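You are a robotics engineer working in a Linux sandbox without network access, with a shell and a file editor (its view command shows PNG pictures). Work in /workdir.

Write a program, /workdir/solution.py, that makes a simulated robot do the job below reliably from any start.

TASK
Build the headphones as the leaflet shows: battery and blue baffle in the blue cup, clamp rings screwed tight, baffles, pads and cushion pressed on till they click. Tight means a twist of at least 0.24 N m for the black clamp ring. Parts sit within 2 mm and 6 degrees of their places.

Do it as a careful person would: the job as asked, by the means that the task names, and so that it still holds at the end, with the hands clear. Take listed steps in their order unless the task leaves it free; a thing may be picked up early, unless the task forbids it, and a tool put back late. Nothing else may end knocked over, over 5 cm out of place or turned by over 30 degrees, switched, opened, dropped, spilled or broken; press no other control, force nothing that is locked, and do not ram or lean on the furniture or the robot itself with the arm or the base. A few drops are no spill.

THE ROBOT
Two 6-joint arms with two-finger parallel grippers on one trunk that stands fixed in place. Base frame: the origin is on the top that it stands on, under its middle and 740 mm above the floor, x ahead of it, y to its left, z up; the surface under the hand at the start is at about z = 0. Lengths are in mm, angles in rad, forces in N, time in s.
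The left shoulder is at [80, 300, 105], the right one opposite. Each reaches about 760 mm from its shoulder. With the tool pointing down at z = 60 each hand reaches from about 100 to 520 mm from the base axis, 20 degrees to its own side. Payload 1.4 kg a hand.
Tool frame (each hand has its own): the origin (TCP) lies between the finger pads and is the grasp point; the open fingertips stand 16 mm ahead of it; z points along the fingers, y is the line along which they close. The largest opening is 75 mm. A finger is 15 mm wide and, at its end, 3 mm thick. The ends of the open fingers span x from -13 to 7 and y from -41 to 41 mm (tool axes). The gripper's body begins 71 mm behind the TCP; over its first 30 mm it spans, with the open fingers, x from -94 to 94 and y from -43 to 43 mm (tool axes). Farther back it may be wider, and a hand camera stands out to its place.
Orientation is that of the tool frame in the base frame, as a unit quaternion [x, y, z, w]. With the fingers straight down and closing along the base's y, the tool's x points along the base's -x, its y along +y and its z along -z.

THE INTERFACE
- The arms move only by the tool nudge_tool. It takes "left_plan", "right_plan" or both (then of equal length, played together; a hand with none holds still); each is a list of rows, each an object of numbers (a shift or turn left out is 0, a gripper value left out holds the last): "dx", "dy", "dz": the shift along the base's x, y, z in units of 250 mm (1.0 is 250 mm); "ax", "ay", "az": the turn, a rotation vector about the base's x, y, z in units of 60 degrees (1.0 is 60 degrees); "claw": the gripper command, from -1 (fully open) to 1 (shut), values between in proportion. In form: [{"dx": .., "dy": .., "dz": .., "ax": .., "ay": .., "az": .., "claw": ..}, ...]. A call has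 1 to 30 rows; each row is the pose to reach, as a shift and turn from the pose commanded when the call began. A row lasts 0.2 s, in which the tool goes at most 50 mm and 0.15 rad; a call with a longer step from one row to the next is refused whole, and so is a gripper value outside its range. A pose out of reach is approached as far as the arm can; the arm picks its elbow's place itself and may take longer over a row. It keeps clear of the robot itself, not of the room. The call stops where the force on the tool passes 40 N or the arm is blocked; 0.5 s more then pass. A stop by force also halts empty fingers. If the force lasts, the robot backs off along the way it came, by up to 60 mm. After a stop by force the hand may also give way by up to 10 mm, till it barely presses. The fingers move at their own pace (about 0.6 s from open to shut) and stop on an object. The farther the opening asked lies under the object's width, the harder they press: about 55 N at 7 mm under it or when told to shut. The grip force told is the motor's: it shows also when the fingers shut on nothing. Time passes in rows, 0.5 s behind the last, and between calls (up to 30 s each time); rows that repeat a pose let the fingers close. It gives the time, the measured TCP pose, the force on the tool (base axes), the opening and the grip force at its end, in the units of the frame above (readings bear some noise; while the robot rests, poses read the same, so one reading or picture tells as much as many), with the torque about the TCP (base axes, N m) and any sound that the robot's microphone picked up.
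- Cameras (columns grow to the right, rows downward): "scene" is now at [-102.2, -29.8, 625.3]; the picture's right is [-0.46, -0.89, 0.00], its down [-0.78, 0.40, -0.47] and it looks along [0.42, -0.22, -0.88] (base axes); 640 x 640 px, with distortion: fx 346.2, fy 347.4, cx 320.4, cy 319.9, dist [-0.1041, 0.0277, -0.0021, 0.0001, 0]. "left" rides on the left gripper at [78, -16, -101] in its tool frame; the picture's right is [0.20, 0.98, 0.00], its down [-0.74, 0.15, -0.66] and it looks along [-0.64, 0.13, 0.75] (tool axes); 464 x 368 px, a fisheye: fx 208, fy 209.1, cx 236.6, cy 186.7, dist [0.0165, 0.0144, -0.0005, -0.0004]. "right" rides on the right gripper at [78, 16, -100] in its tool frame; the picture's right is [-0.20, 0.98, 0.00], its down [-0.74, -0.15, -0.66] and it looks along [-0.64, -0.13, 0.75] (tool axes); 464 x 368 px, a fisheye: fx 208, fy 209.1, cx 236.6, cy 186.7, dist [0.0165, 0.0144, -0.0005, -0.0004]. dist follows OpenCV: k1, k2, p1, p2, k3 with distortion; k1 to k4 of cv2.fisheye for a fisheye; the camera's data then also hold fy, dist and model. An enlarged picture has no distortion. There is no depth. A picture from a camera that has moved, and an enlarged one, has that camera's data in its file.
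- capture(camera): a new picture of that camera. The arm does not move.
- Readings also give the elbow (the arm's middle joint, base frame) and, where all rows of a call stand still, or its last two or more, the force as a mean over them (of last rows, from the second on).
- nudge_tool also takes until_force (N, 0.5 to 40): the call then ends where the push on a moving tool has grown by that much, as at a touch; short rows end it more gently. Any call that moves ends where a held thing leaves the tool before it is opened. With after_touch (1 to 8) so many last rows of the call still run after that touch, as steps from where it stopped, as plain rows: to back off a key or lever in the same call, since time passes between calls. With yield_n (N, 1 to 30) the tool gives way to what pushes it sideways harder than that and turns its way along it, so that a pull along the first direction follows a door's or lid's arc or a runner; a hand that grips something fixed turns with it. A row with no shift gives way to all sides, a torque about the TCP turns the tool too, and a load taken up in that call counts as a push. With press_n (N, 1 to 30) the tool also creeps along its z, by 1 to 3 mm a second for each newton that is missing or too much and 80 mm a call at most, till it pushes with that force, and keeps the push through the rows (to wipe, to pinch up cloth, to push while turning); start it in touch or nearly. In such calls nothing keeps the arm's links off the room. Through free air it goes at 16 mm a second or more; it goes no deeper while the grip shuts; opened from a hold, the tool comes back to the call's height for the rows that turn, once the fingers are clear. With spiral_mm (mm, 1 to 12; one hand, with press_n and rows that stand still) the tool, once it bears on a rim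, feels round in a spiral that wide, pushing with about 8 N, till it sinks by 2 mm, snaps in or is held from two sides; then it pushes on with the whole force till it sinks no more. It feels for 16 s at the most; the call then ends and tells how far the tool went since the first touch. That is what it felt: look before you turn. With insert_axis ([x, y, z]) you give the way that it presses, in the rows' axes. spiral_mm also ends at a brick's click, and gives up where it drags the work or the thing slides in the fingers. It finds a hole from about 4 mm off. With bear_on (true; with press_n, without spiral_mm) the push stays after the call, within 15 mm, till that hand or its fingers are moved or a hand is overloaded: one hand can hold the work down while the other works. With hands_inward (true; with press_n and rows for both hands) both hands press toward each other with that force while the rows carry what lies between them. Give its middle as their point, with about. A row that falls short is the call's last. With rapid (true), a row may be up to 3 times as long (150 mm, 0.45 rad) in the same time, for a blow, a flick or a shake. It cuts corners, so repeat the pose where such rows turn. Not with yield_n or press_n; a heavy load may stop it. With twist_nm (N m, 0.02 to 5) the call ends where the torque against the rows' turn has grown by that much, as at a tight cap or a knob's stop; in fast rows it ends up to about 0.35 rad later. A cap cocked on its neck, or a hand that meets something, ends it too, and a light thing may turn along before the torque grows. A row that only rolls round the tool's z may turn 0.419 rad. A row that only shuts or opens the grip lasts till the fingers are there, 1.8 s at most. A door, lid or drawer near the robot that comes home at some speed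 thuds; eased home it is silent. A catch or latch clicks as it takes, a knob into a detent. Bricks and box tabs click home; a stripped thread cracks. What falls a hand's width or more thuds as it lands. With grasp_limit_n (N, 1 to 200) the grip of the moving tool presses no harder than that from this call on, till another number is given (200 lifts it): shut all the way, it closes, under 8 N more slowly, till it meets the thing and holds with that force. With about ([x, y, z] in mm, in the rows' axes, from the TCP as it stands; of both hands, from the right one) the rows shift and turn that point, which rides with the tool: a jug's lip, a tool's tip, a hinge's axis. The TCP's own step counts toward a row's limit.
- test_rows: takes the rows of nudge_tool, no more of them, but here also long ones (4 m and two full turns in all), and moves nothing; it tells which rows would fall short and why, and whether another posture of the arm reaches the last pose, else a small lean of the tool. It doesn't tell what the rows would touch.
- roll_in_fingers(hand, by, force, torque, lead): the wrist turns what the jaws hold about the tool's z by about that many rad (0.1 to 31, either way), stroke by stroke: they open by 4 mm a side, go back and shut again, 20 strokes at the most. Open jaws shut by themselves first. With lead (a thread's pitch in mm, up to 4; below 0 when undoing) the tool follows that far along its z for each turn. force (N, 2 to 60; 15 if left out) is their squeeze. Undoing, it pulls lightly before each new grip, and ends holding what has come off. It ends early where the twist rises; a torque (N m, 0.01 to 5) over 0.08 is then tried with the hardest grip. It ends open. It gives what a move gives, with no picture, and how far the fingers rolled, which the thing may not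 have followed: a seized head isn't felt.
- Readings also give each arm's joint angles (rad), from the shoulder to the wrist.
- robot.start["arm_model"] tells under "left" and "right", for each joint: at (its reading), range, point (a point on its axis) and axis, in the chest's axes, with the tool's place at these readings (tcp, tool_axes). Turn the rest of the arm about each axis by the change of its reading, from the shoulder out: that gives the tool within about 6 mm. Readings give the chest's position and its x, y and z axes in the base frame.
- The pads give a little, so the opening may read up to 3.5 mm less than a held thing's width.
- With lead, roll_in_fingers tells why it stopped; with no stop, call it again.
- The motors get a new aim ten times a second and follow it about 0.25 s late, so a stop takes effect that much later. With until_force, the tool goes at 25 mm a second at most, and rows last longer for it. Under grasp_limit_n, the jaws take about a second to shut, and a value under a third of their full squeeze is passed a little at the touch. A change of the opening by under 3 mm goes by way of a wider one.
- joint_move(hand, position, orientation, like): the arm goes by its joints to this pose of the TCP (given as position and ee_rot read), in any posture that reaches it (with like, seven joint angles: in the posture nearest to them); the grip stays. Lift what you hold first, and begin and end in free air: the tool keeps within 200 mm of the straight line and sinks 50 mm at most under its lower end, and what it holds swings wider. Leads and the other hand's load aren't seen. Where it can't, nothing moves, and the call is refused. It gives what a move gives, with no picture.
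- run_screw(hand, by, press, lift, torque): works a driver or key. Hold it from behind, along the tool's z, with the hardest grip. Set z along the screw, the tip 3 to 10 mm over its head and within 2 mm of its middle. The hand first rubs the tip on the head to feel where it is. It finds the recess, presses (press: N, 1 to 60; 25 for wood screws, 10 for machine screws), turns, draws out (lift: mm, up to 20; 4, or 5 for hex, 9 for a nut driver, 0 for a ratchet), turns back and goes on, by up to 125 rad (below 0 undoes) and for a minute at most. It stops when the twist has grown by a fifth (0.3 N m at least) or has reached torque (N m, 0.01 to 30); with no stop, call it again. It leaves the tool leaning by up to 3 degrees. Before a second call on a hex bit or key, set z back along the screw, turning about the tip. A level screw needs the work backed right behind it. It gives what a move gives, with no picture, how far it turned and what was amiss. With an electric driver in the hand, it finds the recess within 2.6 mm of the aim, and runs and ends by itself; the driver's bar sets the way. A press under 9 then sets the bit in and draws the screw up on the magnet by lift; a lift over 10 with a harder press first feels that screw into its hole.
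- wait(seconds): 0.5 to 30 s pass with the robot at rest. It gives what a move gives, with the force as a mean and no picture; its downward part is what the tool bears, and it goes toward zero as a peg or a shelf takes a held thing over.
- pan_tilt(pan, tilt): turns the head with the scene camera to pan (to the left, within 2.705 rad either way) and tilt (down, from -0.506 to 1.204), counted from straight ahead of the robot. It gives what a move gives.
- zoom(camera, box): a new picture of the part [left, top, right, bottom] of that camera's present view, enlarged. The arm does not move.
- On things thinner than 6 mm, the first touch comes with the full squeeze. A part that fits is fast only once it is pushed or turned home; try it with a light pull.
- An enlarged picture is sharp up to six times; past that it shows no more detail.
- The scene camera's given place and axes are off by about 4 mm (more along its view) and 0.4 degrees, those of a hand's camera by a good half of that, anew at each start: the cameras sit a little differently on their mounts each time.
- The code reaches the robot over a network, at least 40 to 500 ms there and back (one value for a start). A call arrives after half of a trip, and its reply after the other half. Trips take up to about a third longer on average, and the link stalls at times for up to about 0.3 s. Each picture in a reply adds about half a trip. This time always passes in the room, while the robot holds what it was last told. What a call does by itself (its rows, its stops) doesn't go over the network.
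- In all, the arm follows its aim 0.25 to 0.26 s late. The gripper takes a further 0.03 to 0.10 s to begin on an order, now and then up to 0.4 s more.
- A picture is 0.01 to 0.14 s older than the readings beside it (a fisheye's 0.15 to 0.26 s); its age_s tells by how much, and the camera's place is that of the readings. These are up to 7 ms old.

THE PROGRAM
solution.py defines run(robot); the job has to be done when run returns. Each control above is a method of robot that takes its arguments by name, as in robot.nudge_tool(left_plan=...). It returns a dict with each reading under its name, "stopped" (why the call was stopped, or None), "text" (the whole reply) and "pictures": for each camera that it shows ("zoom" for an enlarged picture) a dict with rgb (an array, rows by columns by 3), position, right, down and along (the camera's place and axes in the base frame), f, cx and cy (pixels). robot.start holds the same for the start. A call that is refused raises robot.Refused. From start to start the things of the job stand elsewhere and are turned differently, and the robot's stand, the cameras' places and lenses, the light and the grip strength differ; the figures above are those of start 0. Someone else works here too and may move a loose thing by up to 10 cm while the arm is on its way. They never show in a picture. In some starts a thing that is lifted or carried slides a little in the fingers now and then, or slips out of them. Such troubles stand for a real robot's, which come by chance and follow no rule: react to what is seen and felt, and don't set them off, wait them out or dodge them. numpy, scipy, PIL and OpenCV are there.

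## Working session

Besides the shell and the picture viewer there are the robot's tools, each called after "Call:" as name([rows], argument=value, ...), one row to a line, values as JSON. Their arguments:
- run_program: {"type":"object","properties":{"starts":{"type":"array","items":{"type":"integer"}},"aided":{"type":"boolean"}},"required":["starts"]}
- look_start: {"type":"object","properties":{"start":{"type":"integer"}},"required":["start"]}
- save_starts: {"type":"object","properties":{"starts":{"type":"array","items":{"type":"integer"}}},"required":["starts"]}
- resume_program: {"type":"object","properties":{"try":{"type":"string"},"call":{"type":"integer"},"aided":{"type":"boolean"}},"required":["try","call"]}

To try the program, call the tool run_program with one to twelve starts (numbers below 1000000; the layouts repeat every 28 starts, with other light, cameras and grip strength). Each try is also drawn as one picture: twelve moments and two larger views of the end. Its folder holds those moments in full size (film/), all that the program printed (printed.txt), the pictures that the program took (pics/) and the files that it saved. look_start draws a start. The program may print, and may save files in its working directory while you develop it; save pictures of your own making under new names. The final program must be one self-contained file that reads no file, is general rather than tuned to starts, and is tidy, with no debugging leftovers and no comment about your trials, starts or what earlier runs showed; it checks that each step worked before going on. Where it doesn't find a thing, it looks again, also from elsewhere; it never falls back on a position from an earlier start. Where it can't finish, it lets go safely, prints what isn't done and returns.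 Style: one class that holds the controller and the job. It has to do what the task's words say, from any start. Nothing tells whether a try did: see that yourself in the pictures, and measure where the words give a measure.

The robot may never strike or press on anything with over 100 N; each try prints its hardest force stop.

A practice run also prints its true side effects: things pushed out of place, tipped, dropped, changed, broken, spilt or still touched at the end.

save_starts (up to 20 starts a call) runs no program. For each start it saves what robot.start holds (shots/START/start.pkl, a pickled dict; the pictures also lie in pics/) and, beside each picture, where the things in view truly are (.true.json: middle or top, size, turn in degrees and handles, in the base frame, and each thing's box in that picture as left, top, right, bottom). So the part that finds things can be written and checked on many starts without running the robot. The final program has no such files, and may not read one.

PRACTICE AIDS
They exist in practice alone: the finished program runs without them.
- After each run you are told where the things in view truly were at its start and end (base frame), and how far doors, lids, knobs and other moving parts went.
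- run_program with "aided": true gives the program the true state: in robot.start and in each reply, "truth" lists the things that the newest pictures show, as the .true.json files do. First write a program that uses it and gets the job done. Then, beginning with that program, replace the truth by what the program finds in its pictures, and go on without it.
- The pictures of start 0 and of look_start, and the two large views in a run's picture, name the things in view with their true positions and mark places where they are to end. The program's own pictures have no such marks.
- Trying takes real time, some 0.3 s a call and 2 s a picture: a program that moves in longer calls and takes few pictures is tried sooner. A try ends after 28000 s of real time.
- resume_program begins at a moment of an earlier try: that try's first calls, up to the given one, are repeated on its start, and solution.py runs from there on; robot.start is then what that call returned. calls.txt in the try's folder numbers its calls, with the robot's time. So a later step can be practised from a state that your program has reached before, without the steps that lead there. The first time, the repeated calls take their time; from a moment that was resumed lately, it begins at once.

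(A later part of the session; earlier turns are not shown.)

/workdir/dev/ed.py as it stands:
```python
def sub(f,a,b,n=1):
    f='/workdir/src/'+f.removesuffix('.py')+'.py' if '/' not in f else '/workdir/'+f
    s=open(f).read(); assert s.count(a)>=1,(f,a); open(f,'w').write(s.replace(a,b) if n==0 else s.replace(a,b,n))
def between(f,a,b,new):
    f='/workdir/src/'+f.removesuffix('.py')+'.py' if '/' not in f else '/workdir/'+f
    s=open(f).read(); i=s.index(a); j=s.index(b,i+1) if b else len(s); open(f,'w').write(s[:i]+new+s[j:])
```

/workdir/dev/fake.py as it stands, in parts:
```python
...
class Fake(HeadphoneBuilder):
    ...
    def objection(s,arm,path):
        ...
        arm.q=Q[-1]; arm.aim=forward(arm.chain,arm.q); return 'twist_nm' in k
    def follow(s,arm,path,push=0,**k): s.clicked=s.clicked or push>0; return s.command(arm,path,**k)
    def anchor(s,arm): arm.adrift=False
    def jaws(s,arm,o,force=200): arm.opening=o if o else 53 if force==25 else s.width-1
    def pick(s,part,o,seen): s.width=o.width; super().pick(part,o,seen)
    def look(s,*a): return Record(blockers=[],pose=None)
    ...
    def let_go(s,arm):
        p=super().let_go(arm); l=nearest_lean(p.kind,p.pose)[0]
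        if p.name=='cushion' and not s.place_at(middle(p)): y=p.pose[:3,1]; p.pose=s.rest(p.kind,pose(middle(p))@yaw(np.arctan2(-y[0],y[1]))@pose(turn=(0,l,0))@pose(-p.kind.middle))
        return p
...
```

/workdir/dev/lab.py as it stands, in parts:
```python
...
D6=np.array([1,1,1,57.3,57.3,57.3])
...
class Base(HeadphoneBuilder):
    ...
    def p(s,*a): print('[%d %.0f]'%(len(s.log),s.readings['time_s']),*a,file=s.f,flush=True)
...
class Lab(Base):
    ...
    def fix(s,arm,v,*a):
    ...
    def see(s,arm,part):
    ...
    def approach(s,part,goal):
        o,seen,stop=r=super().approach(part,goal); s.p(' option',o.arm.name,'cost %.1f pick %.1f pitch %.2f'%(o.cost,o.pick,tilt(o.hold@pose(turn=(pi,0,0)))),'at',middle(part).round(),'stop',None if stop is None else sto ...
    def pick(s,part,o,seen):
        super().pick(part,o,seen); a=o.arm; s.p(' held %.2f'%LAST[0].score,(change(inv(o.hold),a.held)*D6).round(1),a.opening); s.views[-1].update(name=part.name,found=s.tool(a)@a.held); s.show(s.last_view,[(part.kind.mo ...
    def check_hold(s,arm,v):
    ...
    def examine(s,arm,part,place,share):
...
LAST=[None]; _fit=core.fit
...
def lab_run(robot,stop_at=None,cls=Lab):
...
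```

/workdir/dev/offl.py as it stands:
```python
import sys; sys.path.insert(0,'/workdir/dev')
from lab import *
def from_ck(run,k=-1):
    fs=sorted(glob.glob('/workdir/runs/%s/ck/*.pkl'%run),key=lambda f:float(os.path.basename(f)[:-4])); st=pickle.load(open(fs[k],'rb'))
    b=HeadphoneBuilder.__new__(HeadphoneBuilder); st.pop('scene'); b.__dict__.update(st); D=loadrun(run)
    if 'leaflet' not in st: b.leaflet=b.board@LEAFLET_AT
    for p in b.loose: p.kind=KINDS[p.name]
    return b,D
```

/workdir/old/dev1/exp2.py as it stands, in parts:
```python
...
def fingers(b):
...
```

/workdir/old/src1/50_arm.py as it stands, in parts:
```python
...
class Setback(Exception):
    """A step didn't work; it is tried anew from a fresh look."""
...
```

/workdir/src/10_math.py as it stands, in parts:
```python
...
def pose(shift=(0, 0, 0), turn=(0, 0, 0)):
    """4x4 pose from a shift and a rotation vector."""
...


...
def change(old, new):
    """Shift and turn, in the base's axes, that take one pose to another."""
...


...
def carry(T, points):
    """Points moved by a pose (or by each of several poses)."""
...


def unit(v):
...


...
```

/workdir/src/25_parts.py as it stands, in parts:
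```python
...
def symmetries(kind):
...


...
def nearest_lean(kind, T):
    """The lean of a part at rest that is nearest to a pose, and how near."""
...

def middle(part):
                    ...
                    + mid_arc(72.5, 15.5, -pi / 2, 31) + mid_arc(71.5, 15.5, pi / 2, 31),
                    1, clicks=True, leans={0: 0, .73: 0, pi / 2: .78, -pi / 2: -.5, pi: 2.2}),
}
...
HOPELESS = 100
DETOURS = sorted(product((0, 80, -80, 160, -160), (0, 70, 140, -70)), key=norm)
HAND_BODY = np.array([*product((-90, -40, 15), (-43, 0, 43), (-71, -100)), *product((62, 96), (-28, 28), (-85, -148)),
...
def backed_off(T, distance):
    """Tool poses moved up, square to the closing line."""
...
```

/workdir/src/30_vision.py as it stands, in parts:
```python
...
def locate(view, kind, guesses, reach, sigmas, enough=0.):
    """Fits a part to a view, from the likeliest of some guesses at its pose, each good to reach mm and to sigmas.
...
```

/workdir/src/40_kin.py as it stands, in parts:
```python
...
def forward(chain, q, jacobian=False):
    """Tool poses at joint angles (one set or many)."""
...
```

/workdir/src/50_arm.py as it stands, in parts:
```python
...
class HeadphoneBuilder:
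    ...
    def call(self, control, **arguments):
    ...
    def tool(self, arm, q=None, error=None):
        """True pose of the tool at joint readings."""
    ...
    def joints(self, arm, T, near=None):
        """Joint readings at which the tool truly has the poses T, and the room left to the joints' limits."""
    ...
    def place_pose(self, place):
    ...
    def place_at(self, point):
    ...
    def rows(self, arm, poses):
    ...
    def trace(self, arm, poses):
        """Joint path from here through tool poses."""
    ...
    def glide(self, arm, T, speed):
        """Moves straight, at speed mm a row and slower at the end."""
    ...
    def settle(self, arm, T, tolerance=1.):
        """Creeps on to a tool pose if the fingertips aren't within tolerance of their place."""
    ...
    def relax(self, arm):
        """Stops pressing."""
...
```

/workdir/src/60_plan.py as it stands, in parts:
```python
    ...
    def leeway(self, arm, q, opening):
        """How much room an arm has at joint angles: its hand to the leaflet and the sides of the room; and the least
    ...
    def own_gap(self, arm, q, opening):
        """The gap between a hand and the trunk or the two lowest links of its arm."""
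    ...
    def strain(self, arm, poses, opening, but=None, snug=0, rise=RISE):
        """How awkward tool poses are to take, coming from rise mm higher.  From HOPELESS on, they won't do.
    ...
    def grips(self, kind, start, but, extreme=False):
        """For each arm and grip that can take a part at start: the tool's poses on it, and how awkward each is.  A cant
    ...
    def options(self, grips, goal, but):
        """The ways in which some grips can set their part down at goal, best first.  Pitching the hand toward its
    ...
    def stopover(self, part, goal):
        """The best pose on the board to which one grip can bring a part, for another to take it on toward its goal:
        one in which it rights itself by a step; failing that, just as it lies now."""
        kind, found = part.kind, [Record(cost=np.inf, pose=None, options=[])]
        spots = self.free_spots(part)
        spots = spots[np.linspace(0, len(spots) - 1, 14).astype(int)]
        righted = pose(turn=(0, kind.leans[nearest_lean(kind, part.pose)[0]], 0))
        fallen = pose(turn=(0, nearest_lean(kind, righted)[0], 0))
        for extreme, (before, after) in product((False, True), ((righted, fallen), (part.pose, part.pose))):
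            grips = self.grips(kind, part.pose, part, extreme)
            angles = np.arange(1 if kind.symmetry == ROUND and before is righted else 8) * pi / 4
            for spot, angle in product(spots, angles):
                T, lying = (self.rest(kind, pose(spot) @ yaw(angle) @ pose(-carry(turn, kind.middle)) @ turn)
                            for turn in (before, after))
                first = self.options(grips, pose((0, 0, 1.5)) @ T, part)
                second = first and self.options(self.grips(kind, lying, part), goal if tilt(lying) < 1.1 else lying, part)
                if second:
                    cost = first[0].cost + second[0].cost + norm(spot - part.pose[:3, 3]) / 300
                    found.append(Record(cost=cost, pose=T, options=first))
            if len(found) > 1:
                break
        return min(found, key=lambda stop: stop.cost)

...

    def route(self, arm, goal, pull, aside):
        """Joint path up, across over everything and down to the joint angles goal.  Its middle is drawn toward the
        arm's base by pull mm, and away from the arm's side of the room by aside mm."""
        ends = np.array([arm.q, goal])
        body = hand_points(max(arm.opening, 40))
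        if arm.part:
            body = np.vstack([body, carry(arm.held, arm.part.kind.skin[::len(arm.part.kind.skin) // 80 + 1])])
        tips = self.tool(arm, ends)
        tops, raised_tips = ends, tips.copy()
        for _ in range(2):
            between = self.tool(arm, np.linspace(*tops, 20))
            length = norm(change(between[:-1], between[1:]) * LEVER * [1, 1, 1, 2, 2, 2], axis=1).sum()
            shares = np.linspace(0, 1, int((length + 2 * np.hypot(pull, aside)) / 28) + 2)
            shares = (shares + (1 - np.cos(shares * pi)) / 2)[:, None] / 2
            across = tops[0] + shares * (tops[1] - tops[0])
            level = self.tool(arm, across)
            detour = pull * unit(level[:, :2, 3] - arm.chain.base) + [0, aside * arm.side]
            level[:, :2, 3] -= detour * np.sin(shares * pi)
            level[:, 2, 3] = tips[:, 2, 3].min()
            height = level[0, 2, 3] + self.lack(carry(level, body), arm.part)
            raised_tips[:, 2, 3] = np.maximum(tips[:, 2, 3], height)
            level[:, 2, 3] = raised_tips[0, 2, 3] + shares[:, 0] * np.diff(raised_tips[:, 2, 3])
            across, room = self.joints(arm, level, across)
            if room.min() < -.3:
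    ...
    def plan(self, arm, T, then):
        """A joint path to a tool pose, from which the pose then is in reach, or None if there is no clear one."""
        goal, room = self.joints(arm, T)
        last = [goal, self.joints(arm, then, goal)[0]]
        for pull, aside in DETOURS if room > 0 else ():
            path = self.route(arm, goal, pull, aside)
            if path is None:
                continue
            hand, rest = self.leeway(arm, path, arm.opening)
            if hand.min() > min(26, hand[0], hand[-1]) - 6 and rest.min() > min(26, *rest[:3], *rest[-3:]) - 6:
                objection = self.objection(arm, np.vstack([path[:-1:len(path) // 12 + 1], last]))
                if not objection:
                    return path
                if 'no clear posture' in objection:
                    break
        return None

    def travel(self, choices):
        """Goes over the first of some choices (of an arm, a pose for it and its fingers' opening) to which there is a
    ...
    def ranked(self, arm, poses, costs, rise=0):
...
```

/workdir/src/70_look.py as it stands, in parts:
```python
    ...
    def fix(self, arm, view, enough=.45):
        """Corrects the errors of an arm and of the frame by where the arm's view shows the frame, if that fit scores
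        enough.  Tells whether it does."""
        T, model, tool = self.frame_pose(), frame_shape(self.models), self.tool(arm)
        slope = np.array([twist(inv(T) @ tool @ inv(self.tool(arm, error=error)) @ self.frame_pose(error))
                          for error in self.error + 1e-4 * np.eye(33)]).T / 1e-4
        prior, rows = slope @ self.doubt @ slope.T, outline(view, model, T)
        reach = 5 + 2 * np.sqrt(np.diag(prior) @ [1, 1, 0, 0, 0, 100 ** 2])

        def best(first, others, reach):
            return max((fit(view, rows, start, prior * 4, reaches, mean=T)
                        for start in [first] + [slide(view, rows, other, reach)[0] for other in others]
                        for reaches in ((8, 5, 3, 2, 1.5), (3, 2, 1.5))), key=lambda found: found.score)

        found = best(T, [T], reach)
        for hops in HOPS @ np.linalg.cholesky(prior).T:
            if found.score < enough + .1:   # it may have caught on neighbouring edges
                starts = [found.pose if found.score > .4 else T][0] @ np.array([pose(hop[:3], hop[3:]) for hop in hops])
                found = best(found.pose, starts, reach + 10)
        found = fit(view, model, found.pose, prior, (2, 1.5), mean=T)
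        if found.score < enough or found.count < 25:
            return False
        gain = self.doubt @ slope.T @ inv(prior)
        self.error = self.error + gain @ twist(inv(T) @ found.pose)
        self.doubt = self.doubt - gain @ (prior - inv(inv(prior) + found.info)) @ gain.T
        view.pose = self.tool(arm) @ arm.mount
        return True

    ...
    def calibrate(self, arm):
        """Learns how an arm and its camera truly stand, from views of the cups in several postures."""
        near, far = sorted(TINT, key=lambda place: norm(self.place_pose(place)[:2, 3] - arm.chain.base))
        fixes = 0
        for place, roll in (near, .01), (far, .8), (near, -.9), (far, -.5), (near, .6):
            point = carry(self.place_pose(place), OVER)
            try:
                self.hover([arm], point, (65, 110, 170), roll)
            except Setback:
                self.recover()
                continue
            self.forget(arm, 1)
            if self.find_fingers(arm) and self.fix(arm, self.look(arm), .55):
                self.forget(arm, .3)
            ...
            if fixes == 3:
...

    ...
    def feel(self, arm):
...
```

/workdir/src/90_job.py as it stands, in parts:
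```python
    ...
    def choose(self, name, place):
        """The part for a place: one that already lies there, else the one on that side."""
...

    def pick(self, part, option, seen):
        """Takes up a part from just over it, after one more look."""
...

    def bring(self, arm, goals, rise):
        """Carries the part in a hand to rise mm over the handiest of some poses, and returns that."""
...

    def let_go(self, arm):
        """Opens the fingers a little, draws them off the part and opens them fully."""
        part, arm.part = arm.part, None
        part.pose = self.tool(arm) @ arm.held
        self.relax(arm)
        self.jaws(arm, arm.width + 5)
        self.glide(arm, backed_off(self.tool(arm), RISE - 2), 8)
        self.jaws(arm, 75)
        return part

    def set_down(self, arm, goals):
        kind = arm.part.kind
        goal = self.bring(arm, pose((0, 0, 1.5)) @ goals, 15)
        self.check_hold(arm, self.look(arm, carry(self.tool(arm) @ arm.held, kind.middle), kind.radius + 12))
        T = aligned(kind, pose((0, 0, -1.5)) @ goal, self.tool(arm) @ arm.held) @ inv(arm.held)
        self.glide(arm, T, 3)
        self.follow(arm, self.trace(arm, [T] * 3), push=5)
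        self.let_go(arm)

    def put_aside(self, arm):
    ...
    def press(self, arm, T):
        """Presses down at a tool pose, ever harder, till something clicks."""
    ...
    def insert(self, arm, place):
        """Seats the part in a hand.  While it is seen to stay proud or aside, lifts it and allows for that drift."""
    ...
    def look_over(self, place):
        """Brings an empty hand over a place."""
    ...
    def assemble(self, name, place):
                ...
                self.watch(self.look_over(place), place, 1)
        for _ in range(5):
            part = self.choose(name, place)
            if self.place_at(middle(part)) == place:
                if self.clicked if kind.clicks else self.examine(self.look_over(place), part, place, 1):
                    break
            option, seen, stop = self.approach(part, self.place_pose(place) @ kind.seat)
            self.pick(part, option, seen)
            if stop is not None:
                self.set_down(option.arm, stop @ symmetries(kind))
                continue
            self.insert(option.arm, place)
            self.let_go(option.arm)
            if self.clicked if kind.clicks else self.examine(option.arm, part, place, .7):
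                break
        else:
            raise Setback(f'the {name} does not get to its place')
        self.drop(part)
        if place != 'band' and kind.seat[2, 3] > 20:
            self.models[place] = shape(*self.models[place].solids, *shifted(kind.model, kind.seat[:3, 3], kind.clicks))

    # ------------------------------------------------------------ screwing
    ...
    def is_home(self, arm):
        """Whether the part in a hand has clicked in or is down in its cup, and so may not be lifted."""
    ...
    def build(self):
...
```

```bash
cd /workdir && export PYTHONPATH=$PYTHONPATH:dev; cat > /tmp/e.py <<'E'
from ed import *
sub('70_look',"self.fix(arm, self.look(arm), .55)","self.fix(arm, self.look(arm), .6)")
sub('70_look',"""                starts = [found.pose if found.score > .4 else T][0] @ np.array([pose(hop[:3], hop[3:]) for hop in hops])
                found = best(found.pose, starts, reach + 10)
""","""                near = found.pose if found.score > .4 else T
                found = best(found.pose, [near @ pose(hop[:3], hop[3:]) for hop in hops], reach + 10)
""")
sub('70_look',"if found.score < enough + .1:   #","if found.score < enough + .12:  #")
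between('60_plan','                second = first and self.options(self.grips','            if len(found) > 1','''                again = first and self.grips(kind, lying, part)
                costs = again and [option.cost for option in self.options(again, goal, part)]
                costs += [30 + way.costs.min() for way in again if lean]
                if costs:
                    cost = first[0].cost + min(costs) + norm(spot - part.pose[:3, 3]) / 300
                    found.append(Record(cost=cost, pose=T, options=first))
''')
sub('60_plan',"""                again = first and self.grips(kind, lying, part)
                costs = again and [option.cost for option in self.options(again, goal, part)]
""","""                again = self.grips(kind, lying, part) if first else []
                costs = [option.cost for option in self.options(again, goal, part)]
""")
sub('60_plan',"""        righted = pose(turn=(0, kind.leans[nearest_lean(kind, part.pose)[0]], 0))
""","""        lean = nearest_lean(kind, part.pose)[0]
        righted = pose(turn=(0, kind.leans[lean], 0))
""")
sub('25_parts',"pi / 2: .78,","pi / 2: .72,")
between('90_job','    def pick(self','    def bring(self','''    def grasp(self, part, option, seen):
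        """Grips a part from just over it, after one more look."""
        arm, T = option.arm, seen @ option.hold
        above = carry(seen, part.kind.skin)[:, 2].max() - carry(T, TIP)[2] + 8
        self.glide(arm, backed_off(T, above), 12)
        seen = self.see(arm, part)
        if norm(change(T, seen @ option.hold) * LEVER) > 12:
            raise Setback(f'the {part.name} has moved')
        self.glide(arm, seen @ option.hold, 4)
        self.settle(arm, seen @ option.hold)
        self.jaws(arm, 0)
        arm.part, arm.held, arm.width, part.sure = part, option.tip @ inv(self.tool(arm)) @ seen, option.width, False
        self.feel(arm)

    def lift(self, arm):
        """Lifts the part in a hand a little, and finds how it sits between the fingers."""
        kind = arm.part.kind
        self.glide(arm, pose((0, 0, 22)) @ self.tool(arm), 7)
        self.feel(arm)
        T = self.tool(arm) @ arm.held
        view = self.look(arm, carry(T, kind.middle), kind.radius + 12)
        found = locate(view, kind, [T], 5, (1.5, 1.5, 1.5, .04, .04, .04))
        if found.score > .35:
            arm.held = inv(self.tool(arm)) @ found.pose

''')
between('90_job','    def let_go(self','    def set_down','''    def let_go(self, arm):
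        """Opens the fingers a little, draws them off the part and opens them fully.  A part that pops out as they
        open is pressed in again.  A finger that is under the part is drawn out level, so as not to tip it."""
        for tries_left in 2, 1, 0:
            clicked = self.clicked
            self.relax(arm)
            self.jaws(arm, arm.width + 5)
            if self.clicked or not clicked or not tries_left:
                break
            self.jaws(arm, 0)
            self.press(arm, self.tool(arm))
        arm.part.pose, arm.part = self.tool(arm) @ arm.held, None
        x, y, z = self.tool(arm)[:3, 1]
        if abs(z) > .35:
            self.glide(arm, pose((*unit(np.array([x, y]) * z) * -18, -1)) @ self.tool(arm), 4)
        self.glide(arm, backed_off(self.tool(arm), RISE - 2), 8)
        self.jaws(arm, 75)

''')
between('90_job','            part = self.choose(name, place)','        else:\n            raise Setback(f\'the {name} does not get','''            part = self.choose(name, place)
            there = self.place_at(middle(part)) == place
            if there and (self.clicked if kind.clicks else self.examine(self.look_over(place), part, place, 1)):
                break
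            option, seen, stop = self.approach(part, self.place_pose(place) @ kind.seat)
            arm = option.arm
            self.grasp(part, option, seen)
            if there and kind.clicks and stop is None:      # it may only lack a push
                self.press(arm, self.tool(arm))
            if not self.is_home(arm) or not kind.clicks:
                self.lift(arm)
                if stop is not None:
                    self.set_down(arm, stop @ symmetries(kind))
                    continue
                self.insert(arm, place)
            self.let_go(arm)
            if self.clicked if kind.clicks else self.examine(arm, part, place, .7):
                break
''')
sub('90_job',"if not self.is_home(arm) or not kind.clicks:","if not (kind.clicks and self.clicked):")
sub('90_job',"        for _ in range(5):\n            part = self.choose","        for _ in range(6):\n            part = self.choose")
sub('90_job',"self.trace(arm, [T] * 3), push=5)","self.trace(arm, [T] * 3), push=4)")
sub('dev/lab.py',"""    def pick(s,part,o,seen):
        super().pick(part,o,seen); a=o.arm; s.p(' held %.2f'%LAST[0].score,(change(inv(o.hold),a.held)*D6).round(1),a.opening)""","""    def lift(s,a):
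        H=a.held; part=a.part; super().lift(a); s.p(' held %.2f'%LAST[0].score,(change(H,a.held)*D6).round(1),a.opening)""")
sub('dev/fake.py',"def pick(s,part,o,seen): s.width=o.width; super().pick(part,o,seen)","def grasp(s,part,o,seen): s.width=o.width; super().grasp(part,o,seen)")
sub('dev/fake.py',"p=super().let_go(arm); l=","p=arm.part; super().let_go(arm); l=")
E
python3 /tmp/e.py; ONLY=cushion dev/fk 1 2 5 11 14 16 17 21 26; ONLY=felt dev/fk 0 24;  ONLY=felt dev/fk 1 24;  ONLY=felt dev/fk 2 24
```

```text
2 OK [358.  65.] 13s rows 230 asks 7 | cushion band r c5 p0.0 t90 STOP | cushion band l c8 p0.2 t42
5 OK [308. 215.] 7s rows 258 asks 7 | cushion band r c9 p0.0 t90 STOP | cushion band l c4 p0.0 t42
11 OK [ 358. -235.] 5s rows 244 asks 7 | cushion band r c27 p0.0 t90 STOP | cushion band l c6 p-0.2 t42 STOP
14 OK [358.  65.] 9s rows 260 asks 7 | cushion band r c5 p0.0 t90 STOP | cushion band l c13 p0.4 t42
16 OK [358. 165.] 4s rows 258 asks 7 | cushion band r c17 p-0.0 t90 STOP CANT | cushion band l c5 p0.2 t0
17 OK [ 308. -285.] 11s rows 211 asks 6 | cushion band r c9 p0.0 t84 STOP | cushion band r c5 p0.0 t90 STOP
21 OK [ 358. -135.] 5s rows 171 asks 6 | cushion band r c8 p0.0 t93 STOP | cushion band r c6 p0.2 t42
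26 OK [358. 165.] 8s rows 277 asks 7 | cushion band r c7 p0.0 t90 STOP | cushion band l c7 p0.2 t42
24 OK [358.  65.] 7s rows 274 asks 7 | felt red l c3 p0.0 t0 | felt blue l c9 p-0.2 t0
24 OK [358.  65.] 64s rows 319 asks 11 | felt red r c3 p0.0 t0 | felt red SETBACK no way for the arm to get there ['insert', 'bring'] | felt red SETBACK no way for the arm to get there ['put_aside', 'set_down', 'bring'] | felt red r c1 p0.2 t0 | felt blue l c0 p0.0 t0
24 OK [358.  65.] 55s rows 329 asks 11 | felt red r c3 p0.0 t0 | felt red SETBACK no way for the arm to get there ['insert', 'bring'] | felt red SETBACK no way for the arm to get there ['put_aside', 'set_down', 'bring'] | felt red r c1 p0.2 t0 | felt blue l c3 p0.0 t0
```

```bash
cd /workdir && export PYTHONPATH=$PYTHONPATH:dev; sed -i 's/s.clicked=s.clicked or push>0/s.clicked=s.clicked or push>7/' dev/fake.py; cat > /tmp/a.py <<'E'
os_=__import__('os'); os_.environ['ONLY']='felt'
from fake import *
class F(Fake):
    def bring(s,arm,goals,rise):
        print('q',arm.q.round(2),s.tool(arm)[:3,3].round(),arm.chain.limits.round(2).tolist())
        poses=goals@inv(arm.held); costs=s.strain(arm,poses,arm.width+3,arm.part,4); c=s.ranked(arm,poses,costs,rise)[0]
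        goal,room=s.joints(arm,backed_off(c.pose,rise)); print('goal',goal.round(2))
        for pull,aside in DETOURS:
            path=s.route(arm,goal,pull,aside)
            if path is None: print(pull,aside,None); continue
            hand,rest=s.leeway(arm,path,arm.opening); print(pull,aside,len(path),'hand %.0f'%hand.min(),'rest',rest[:3].round(),rest.min().round(),rest.argmin(),rest[-1].round(),'own',s.own_gap(arm,path,arm.opening).min().round(),s.tool(arm,path[rest.argmin()])[:3,3].round(),s.objection(arm,path))
        os._exit(0)
F(24,1).build()
E
python3 -u /tmp/a.py
```

```text
q [ 2.12 -0.34  2.43  1.1   1.46 -0.88] [   6. -148.   41.] [[-2.58, 3.02], [-1.54, 2.06], [0.03, 3.05], [-1.54, 1.54], [0.03, 3.11], [-2.06, 2.06]]
goal [0.79 0.53 1.4  1.26 1.45 0.71]
0 0 37 hand 191 rest [22. 28. 29.] -33.0 17 160.0 own -40.0 [ 70. -51.  74.] 
0 70 42 hand 191 rest [22. 28. 29.] -46.0 13 160.0 own -53.0 [ 30. -44.  74.] 
0 -70 42 hand 191 rest [22. 28. 28.] -0.0 21 160.0 own -7.0 [  85. -110.   74.] 
80 0 43 hand 191 rest [22. 28. 27.] 4.0 22 160.0 own -3.0 [  80. -116.   74.] 
-80 0 43 hand 191 rest [22. 28. 30.] -52.0 14 160.0 own -59.0 [ 25. -29.  74.] 
80 70 45 hand 191 rest [22. 28. 28.] -36.0 21 160.0 own -43.0 [ 68. -60.  74.] 
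80 -70 45 hand 191 rest [22. 28. 27.] -17.0 17 160.0 own -24.0 [  50. -209.   74.] fall short
-80 70 45 hand 191 rest [22. 28. 31.] -70.0 12 160.0 own -77.0 [ 14. -15.  74.] 
-80 -70 45 hand 191 rest [22. 28. 29.] -35.0 19 160.0 own -42.0 [ 56. -53.  74.] 
0 140 47 hand 191 rest [22. 28. 30.] -60.0 12 160.0 own -67.0 [ 22. -27.  74.] 
160 0 49 hand 191 rest [22. 28. 26.] -21.0 20 160.0 own -28.0 [  57. -217.   74.] fall short
-160 0 49 hand 191 rest [22. 28. 31.] -72.0 13 160.0 own -79.0 [  5. -10.  74.] 
80 140 49 hand 191 rest [22. 28. 28.] -41.0 12 160.0 own -48.0 [ 29. -77.  74.] 
-80 140 None
160 70 50 hand 191 rest [22. 28. 27.] 3.0 27 160.0 own -4.0 [  77. -116.   74.] fall short
160 -70 50 hand 164 rest [22. 28. 26.] -29.0 20 160.0 own -36.0 [  53. -255.   70.] fall short
-160 70 None
-160 -70 50 hand 191 rest [22. 28. 30.] -62.0 16 160.0 own -69.0 [ 16. -25.  74.] 
160 140 53 hand 191 rest [22. 28. 27.] -34.0 25 160.0 own -41.0 [ 65. -68.  74.] 
-160 140 None
```

```bash
cd /workdir && export PYTHONPATH=$PYTHONPATH:dev; cat > /tmp/e.py <<'E'
from ed import *
sub('25_parts',"DETOURS = sorted(product((0, 80, -80, 160, -160), (0, 70, 140, -70)), key=norm)","DETOURS = sorted(product((0, 50, 100, 160, -80, -160), (0, 70, 140, -40), (0, -.7, .7)), key=lambda d: norm(d * LEVER[1:4]))")
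sub('60_plan','''    def route(self, arm, goal, pull, aside):
        """Joint path up, across over everything and down to the joint angles goal.  Its middle is drawn toward the
        arm's base by pull mm, and away from the arm's side of the room by aside mm."""''','''    def route(self, arm, goal, pull, aside, roll):
        """Joint path up, across over everything and down to the joint angles goal.  Its middle is drawn toward the
        arm's base by pull mm and away from the arm's side of the room by aside mm, and the wrist is rolled there."""''')
sub('60_plan',"np.hypot(pull, aside)) / 28","norm([pull, aside, 300 * roll])) / 28")
sub('60_plan',"            across = tops[0] + shares * (tops[1] - tops[0])\n","            across = tops[0] + shares * (tops[1] - tops[0]) + np.sin(shares * pi) * [0, 0, 0, 0, 0, roll]\n")
sub('60_plan',"""        for pull, aside in DETOURS if room > 0 else ():
            path = self.route(arm, goal, pull, aside)""","""        for detour in DETOURS if room > 0 else ():
            path = self.route(arm, goal, *detour)""")
E
python3 /tmp/e.py; sed -i 's/for pull,aside in DETOURS/for pull,aside,roll in DETOURS/; s/s.route(arm,goal,pull,aside)/s.route(arm,goal,pull,aside,roll)/; s/print(pull,aside,len/print(pull,aside,roll,len/' /tmp/a.py; python3 -u /tmp/a.py | awk '$12>0' | head -30
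```

```text
Traceback (most recent call last):
  File "/tmp/a.py", line 2, in <module>
    from fake import *
  File "/workdir/dev/fake.py", line 2, in <module>
    from lab import *
  File "/workdir/dev/lab.py", line 1, in <module>
    from core import *
  File "/workdir/dev/core.py", line 3, in <module>
    import linecache; linecache.cache['SRC']=(len(_src),None,_src.splitlines(True),'SRC'); exec(compile(_src,'SRC','exec'))
                                                                                           ~~~~^^^^^^^^^^^^^^^^^^^^^^^^^^^^
  File "SRC", line 312, in <module>
    DETOURS = sorted(product((0, 50, 100, 160, -80, -160), (0, 70, 140, -40), (0, -.7, .7)), key=lambda d: norm(d * LEVER[1:4]))
  File "SRC", line 312, in <lambda>
    DETOURS = sorted(product((0, 50, 100, 160, -80, -160), (0, 70, 140, -40), (0, -.7, .7)), key=lambda d: norm(d * LEVER[1:4]))
                                                                                                                    ^^^^^
NameError: name 'LEVER' is not defined. Did you mean: 'OVER'?
```

```bash
cd /workdir && export PYTHONPATH=$PYTHONPATH:dev; python3 - <<'E'
from ed import *
sub('25_parts',"DETOURS = sorted(product((0, 50, 100, 160, -80, -160), (0, 70, 140, -40), (0, -.7, .7)), key=lambda d: norm(d * LEVER[1:4]))","DETOURS = sorted(product((0, 50, 100, 160, -80, -160), (0, 70, 140, -40), (0, -110, 110)), key=norm)")
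sub('60_plan',"norm([pull, aside, 300 * roll])) / 28","norm([pull, aside, 2 * roll])) / 28")
sub('60_plan',"[0, 0, 0, 0, 0, roll]","[0, 0, 0, 0, 0, roll] / LEVER")
sub('60_plan',"and the wrist is rolled there.","and the hand's ends swing by roll mm.")
E
python3 -u /tmp/a.py | head -50 | cut -c1-120
```

```text
q [ 2.07 -0.31  2.41  1.09  1.46 -0.67] [   6. -148.   41.] [[-2.58, 3.02], [-1.54, 2.06], [0.03, 3.05], [-1.54, 1.54], 
goal [0.79 0.53 1.4  1.26 1.45 0.71]
0 0 0 35 hand 191 rest [27. 33. 34.] -37.0 15 160.0 own -44.0 [ 61. -56.  74.] 
0 -40 0 38 hand 191 rest [27. 33. 34.] -16.0 17 160.0 own -23.0 [ 67. -90.  74.] 
50 0 0 38 hand 191 rest [27. 33. 33.] -16.0 18 160.0 own -23.0 [ 74. -93.  74.] 
50 -40 0 39 hand 191 rest [27. 33. 33.] 4.0 13 160.0 own -3.0 [  39. -156.   74.] fall short
0 70 0 40 hand 191 rest [27. 33. 35.] -46.0 12 160.0 own -53.0 [ 28. -45.  74.] 
-80 0 0 40 hand 191 rest [27. 33. 35.] -52.0 12 160.0 own -59.0 [ 20. -38.  74.] 
50 70 0 41 hand 191 rest [27. 33. 34.] -40.0 16 160.0 own -47.0 [ 51. -50.  74.] 
-80 -40 0 41 hand 191 rest [27. 33. 35.] -38.0 15 160.0 own -45.0 [ 37. -41.  74.] 
100 0 0 42 hand 191 rest [27. 33. 32.] 1.0 15 160.0 own -6.0 [  48. -162.   74.] fall short
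-80 70 0 42 hand 191 rest [27. 33. 32.] -65.0 11 160.0 own -72.0 [ 13. -15.  74.] 
100 -40 0 42 hand 191 rest [27. 33. 32.] -11.0 15 160.0 own -18.0 [  48. -196.   74.] fall short
0 0 -110 50 hand 191 rest [27. 33. 33.] -35.0 15 160.0 own -42.0 [ 46. -80.  74.] 
0 0 110 50 hand 191 rest [27. 33. 35.] -40.0 18 160.0 own -47.0 [ 13. -75.  74.] 
0 -40 -110 51 hand 191 rest [27. 33. 33.] -16.0 18 160.0 own -23.0 [ 62. -98.  74.] 
0 -40 110 51 hand 191 rest [27. 33. 34.] -22.0 20 160.0 own -29.0 [ 20. -98.  74.] 
50 0 -110 51 hand 191 rest [27. 33. 32.] -10.0 18 160.0 own -17.0 [  62. -107.   74.] 
50 0 110 51 hand 191 rest [27. 33. 34.] -14.0 20 160.0 own -21.0 [  28. -106.   74.] 
100 70 0 43 hand 191 rest [27. 33. 33.] -25.0 20 160.0 own -32.0 [ 68. -76.  74.] 
50 -40 -110 51 hand 191 rest [27. 33. 32.] 15.0 15 160.0 own 8.0 [  47. -143.   74.] 
50 -40 110 51 hand 191 rest [27. 33. 34.] 4.0 10 160.0 own -3.0 [  10. -163.   74.] fall short
0 70 -110 51 hand 191 rest [27. 33. 34.] -48.0 12 160.0 own -55.0 [ 31. -61.  74.] 
0 70 110 51 hand 191 rest [27. 33. 35.] -48.0 25 160.0 own -55.0 [56. 49. 74.] 
-80 0 -110 52 hand 191 rest [27. 33. 34.] -53.0 15 160.0 own -60.0 [ 39. -29.  74.] 
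-80 0 110 52 hand 191 rest [27. 33. 36.] -56.0 17 160.0 own -63.0 [ -6. -28.  74.] 
50 70 -110 52 hand 191 rest [27. 33. 33.] -40.0 15 160.0 own -47.0 [ 46. -69.  74.] 
50 70 110 52 hand 191 rest [27. 33. 34.] -39.0 17 160.0 own -46.0 [ 18. -71.  74.] 
0 140 0 45 hand 191 rest [27. 33. 33.] -58.0 11 160.0 own -65.0 [ 20. -32.  74.] 
-80 -40 -110 52 hand 191 rest [27. 33. 34.] -49.0 14 160.0 own -56.0 [ 33. -64.  74.] 
-80 -40 110 52 hand 191 rest [27. 33. 35.] -44.0 20 160.0 own -51.0 [  6. -30.  74.] 
50 140 0 45 hand 191 rest [27. 33. 34.] -46.0 16 160.0 own -53.0 [44. -2. 74.] 
100 0 -110 52 hand 191 rest [27. 33. 32.] 11.0 15 160.0 own 4.0 [  48. -150.   74.] 
100 0 110 52 hand 191 rest [27. 33. 33.] 1.0 10 160.0 own -6.0 [  16. -166.   74.] fall short
-80 70 -110 52 hand 191 rest [27. 33. 34.] -64.0 13 160.0 own -71.0 [28. -9. 74.] 
-80 70 110 52 hand 191 rest [27. 33. 34.] -71.0 14 160.0 own -78.0 [-10. -17.  74.] 
100 -40 -110 52 hand 191 rest [27. 33. 31.] 8.0 19 160.0 own 1.0 [  64. -182.   74.] fall short
100 -40 110 52 hand 191 rest [27. 33. 33.] -5.0 10 160.0 own -12.0 [  16. -182.   74.] fall short
160 0 0 46 hand 191 rest [27. 33. 31.] -19.0 17 160.0 own -26.0 [  54. -214.   74.] fall short
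-160 0 0 46 hand 191 rest [27. 33. 33.] -71.0 12 160.0 own -78.0 [  4. -11.  74.] 
-80 140 None
100 70 -110 53 hand 191 rest [27. 33. 32.] -21.0 18 160.0 own -28.0 [ 59. -93.  74.] 
100 70 110 53 hand 191 rest [27. 33. 33.] -27.0 20 160.0 own -34.0 [ 33. -93.  74.] 
160 -40 0 47 hand 186 rest [27. 33. 31.] -26.0 19 160.0 own -33.0 [  57. -251.   74.] fall short
-160 -40 0 47 hand 191 rest [27. 33. 35.] -65.0 13 160.0 own -72.0 [  6. -25.  74.] 
100 140 0 47 hand 191 rest [27. 33. 33.] -40.0 17 160.0 own -47.0 [ 48. -42.  74.] 
160 70 0 47 hand 191 rest [27. 33. 32.] 6.0 17 160.0 own -1.0 [  53. -153.   74.] fall short
-160 70 None
0 140 -110 53 hand 191 rest [27. 33. 34.] -60.0 13 160.0 own -67.0 [ 33. -17.  74.] 
0 140 110 53 hand 191 rest [27. 33. 34.] -58.0 14 160.0 own -65.0 [  4. -24.  74.] Traceback (most recent call last):
  File "/tmp/a.py", line 13, in <module>
    F(24,1).build()
    ~~~~~~~~~~~~~^^
  File "SRC", line 1675, in build
    self.do_steps()
    ~~~~~~~~~~~~~^^
  File "SRC", line 1669, in do_steps
    self.attempt(self.assemble, name, place)
    ~~~~~~~~~~~~^^^^^^^^^^^^^^^^^^^^^^^^^^^^
  File "/workdir/dev/fake.py", line 79, in attempt
    return super().attempt(act,*a)
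           ~~~~~~~~~~~~~~~^^^^^^^^
  File "SRC", line 1640, in attempt
    return action(*arguments)
  File "/workdir/dev/fake.py", line 75, in act
    try: return action(*a)
                ~~~~~~^^^^
  File "SRC", line 1551, in assemble
    self.insert(arm, place)
    ~~~~~~~~~~~^^^^^^^^^^^^
  File "SRC", line 1500, in insert
    self.bring(arm, self.place_pose(place) @ kind.seat @ symmetries(kind), kind.entry + 12)
    ~~~~~~~~~~^^^^^^^^^^^^^^^^^^^^^^^^^^^^^^^^^^^^^^^^^^^^^^^^^^^^^^^^^^^^^^^^^^^^^^^^^^^^^
  File "/tmp/a.py", line 11, in bring
    hand,rest=s.leeway(arm,path,arm.opening); print(pull,aside,roll,len(path),'hand %.0f'%hand.min(),'rest',rest[:3].round(),rest.min().round(),rest.argmin(),rest[-1].round(),'own',s.own_gap(arm,path,arm.opening).min().round(),s.tool(arm,path[rest.argmin()])[:3,3].round(),s.objection(arm,path))
                                              ~~~~~^^^^^^^^^^^^^^^^^^^^^^^^^^^^^^^^^^^^^^^^^^^^^^^^^^^^^^^^^^^^^^^^^^^^^^^^^^^^^^^^^^^^^^^^^^^^^^^^^^^^^^^^^^^^^^^^^^^^^^^^^^^^^^^^^^^^^^^^^^^^^^^^^^^^^^^^^^^^^^^^^^^^^^^^^^^^^^^^^^^^^^^^^^^^^^^^^^^^^^^^^^^^^^^^^^^^^^^^^^^^^^^^^^^^^^^^^^^^^^^^^^^^
BrokenPipeError: [Errno 32] Broken pipe
```

```bash
cd /workdir && export PYTHONPATH=$PYTHONPATH:dev; python3 - <<'E'
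from ed import *
between('60_plan','    def objection(self','    def travel(self','''    def routes(self, arm, goal):
        """Joint paths to the joint angles goal: those as roomy as their ends, then those with a narrow passage."""
        narrow = []
        for path in (self.route(arm, goal, *detour) for detour in DETOURS):
            if path is not None:
                hand, rest = self.leeway(arm, path, arm.opening)
                if hand.min() > min(26, hand[0], hand[-1]) - 6:
                    if rest.min() > min(26, *rest[:3], *rest[-3:]) - 6:
                        yield path
                    elif rest.min() > 8:
                        narrow.append(Record(path=path, room=rest.min()))
        yield from (route.path for route in sorted(narrow, key=lambda route: -route.room))

    def objection(self, arm, path):
        """What the robot says against a joint path, if anything."""
        text = self.call('test_rows', **{arm.name + '_plan': self.rows(arm, forward(arm.chain, path))})['text']
        return text if 'fall short' in text else ''

    def plan(self, arm, T, then):
        """A joint path to a tool pose, from which the pose then is in reach, or None if there is no clear one."""
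        goal, room = self.joints(arm, T)
        last = [goal, self.joints(arm, then, goal)[0]]
        for _, path in zip(range(8 * (room > 0)), self.routes(arm, goal)):
            objection = self.objection(arm, np.vstack([path[:-1:len(path) // 20 + 1], last]))
            if not objection:
                return path
            if 'no clear posture' in objection:
                break
        return None

''')
E
for s in 1 2 3 4; do ONLY=felt dev/fk $s 24 3; done; ONLY=cushion dev/fk 1 11 17
```

```text
3 OK [ 358. -135.] 6s rows 258 asks 11 | felt red r c9 p-0.4 t0 STOP | felt red r c0 p0.0 t0 | felt blue l c2 p0.2 t0
24 OK [358.  65.] 7s rows 250 asks 8 | felt red r c2 p0.0 t0 | felt blue l c0 p0.0 t0
3 OK [ 358. -135.] 1s rows 187 asks 7 | felt red r c2 p0.0 t0 | felt blue r c0 p0.0 t0
24 OK [358.  65.] 5s rows 241 asks 8 | felt red r c3 p0.0 t0 | felt blue l c3 p0.0 t0
3 OK [ 358. -135.] 5s rows 268 asks 9 | felt red r c7 p-0.4 t0 STOP | felt red r c0 p0.0 t0 | felt blue r c0 p0.0 t0
24 OK [358.  65.] 17s rows 305 asks 8 | felt red r c1 p0.0 t0 | felt blue l c5 p-0.2 t0
3 OK [ 358. -135.] 2s rows 301 asks 9 | felt red r c12 p-0.8 t38 STOP | felt red r c1 p0.0 t0 | felt blue r c0 p0.0 t0
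24 OK [358.  65.] 7s rows 287 asks 8 | felt red r c2 p0.0 t0 | felt blue l c5 p-0.2 t0
11 OK [ 358. -235.] 7s rows 458 asks 11 | cushion band r c27 p0.0 t90 STOP | cushion band l c6 p-0.2 t42 STOP | cushion band r c3 p0.2 t0
17 OK [ 308. -285.] 8s rows 366 asks 9 | cushion band r c9 p0.0 t84 STOP | cushion band r c5 p0.0 t90 STOP | cushion band r c5 p0.2 t42
```

```bash
cd /workdir; rm -rf runs/029_*/pics; cat > solution.py <<'E'
import os,sys; os.environ['OMP_NUM_THREADS']=os.environ['OPENBLAS_NUM_THREADS']='1'; sys.path.insert(0,'/workdir/dev')
from lab import *
class Part(Lab):
    patience=3
    def approach(s,*a):
        if s.readings['time_s']>480: raise KeyError('time')
        return super().approach(*a)
    def do_steps(s):
        s.steps=[x for x in s.steps if (x[0] in ('felt','battery') if s.n%28==24 else x[0]=='cushion')]
        super().do_steps()
def run(robot): lab_run(robot,cls=Part)
E
df -h /workdir | tail -1
```

```text
/dev/vda        252G  3.8G   78G   5% /
```

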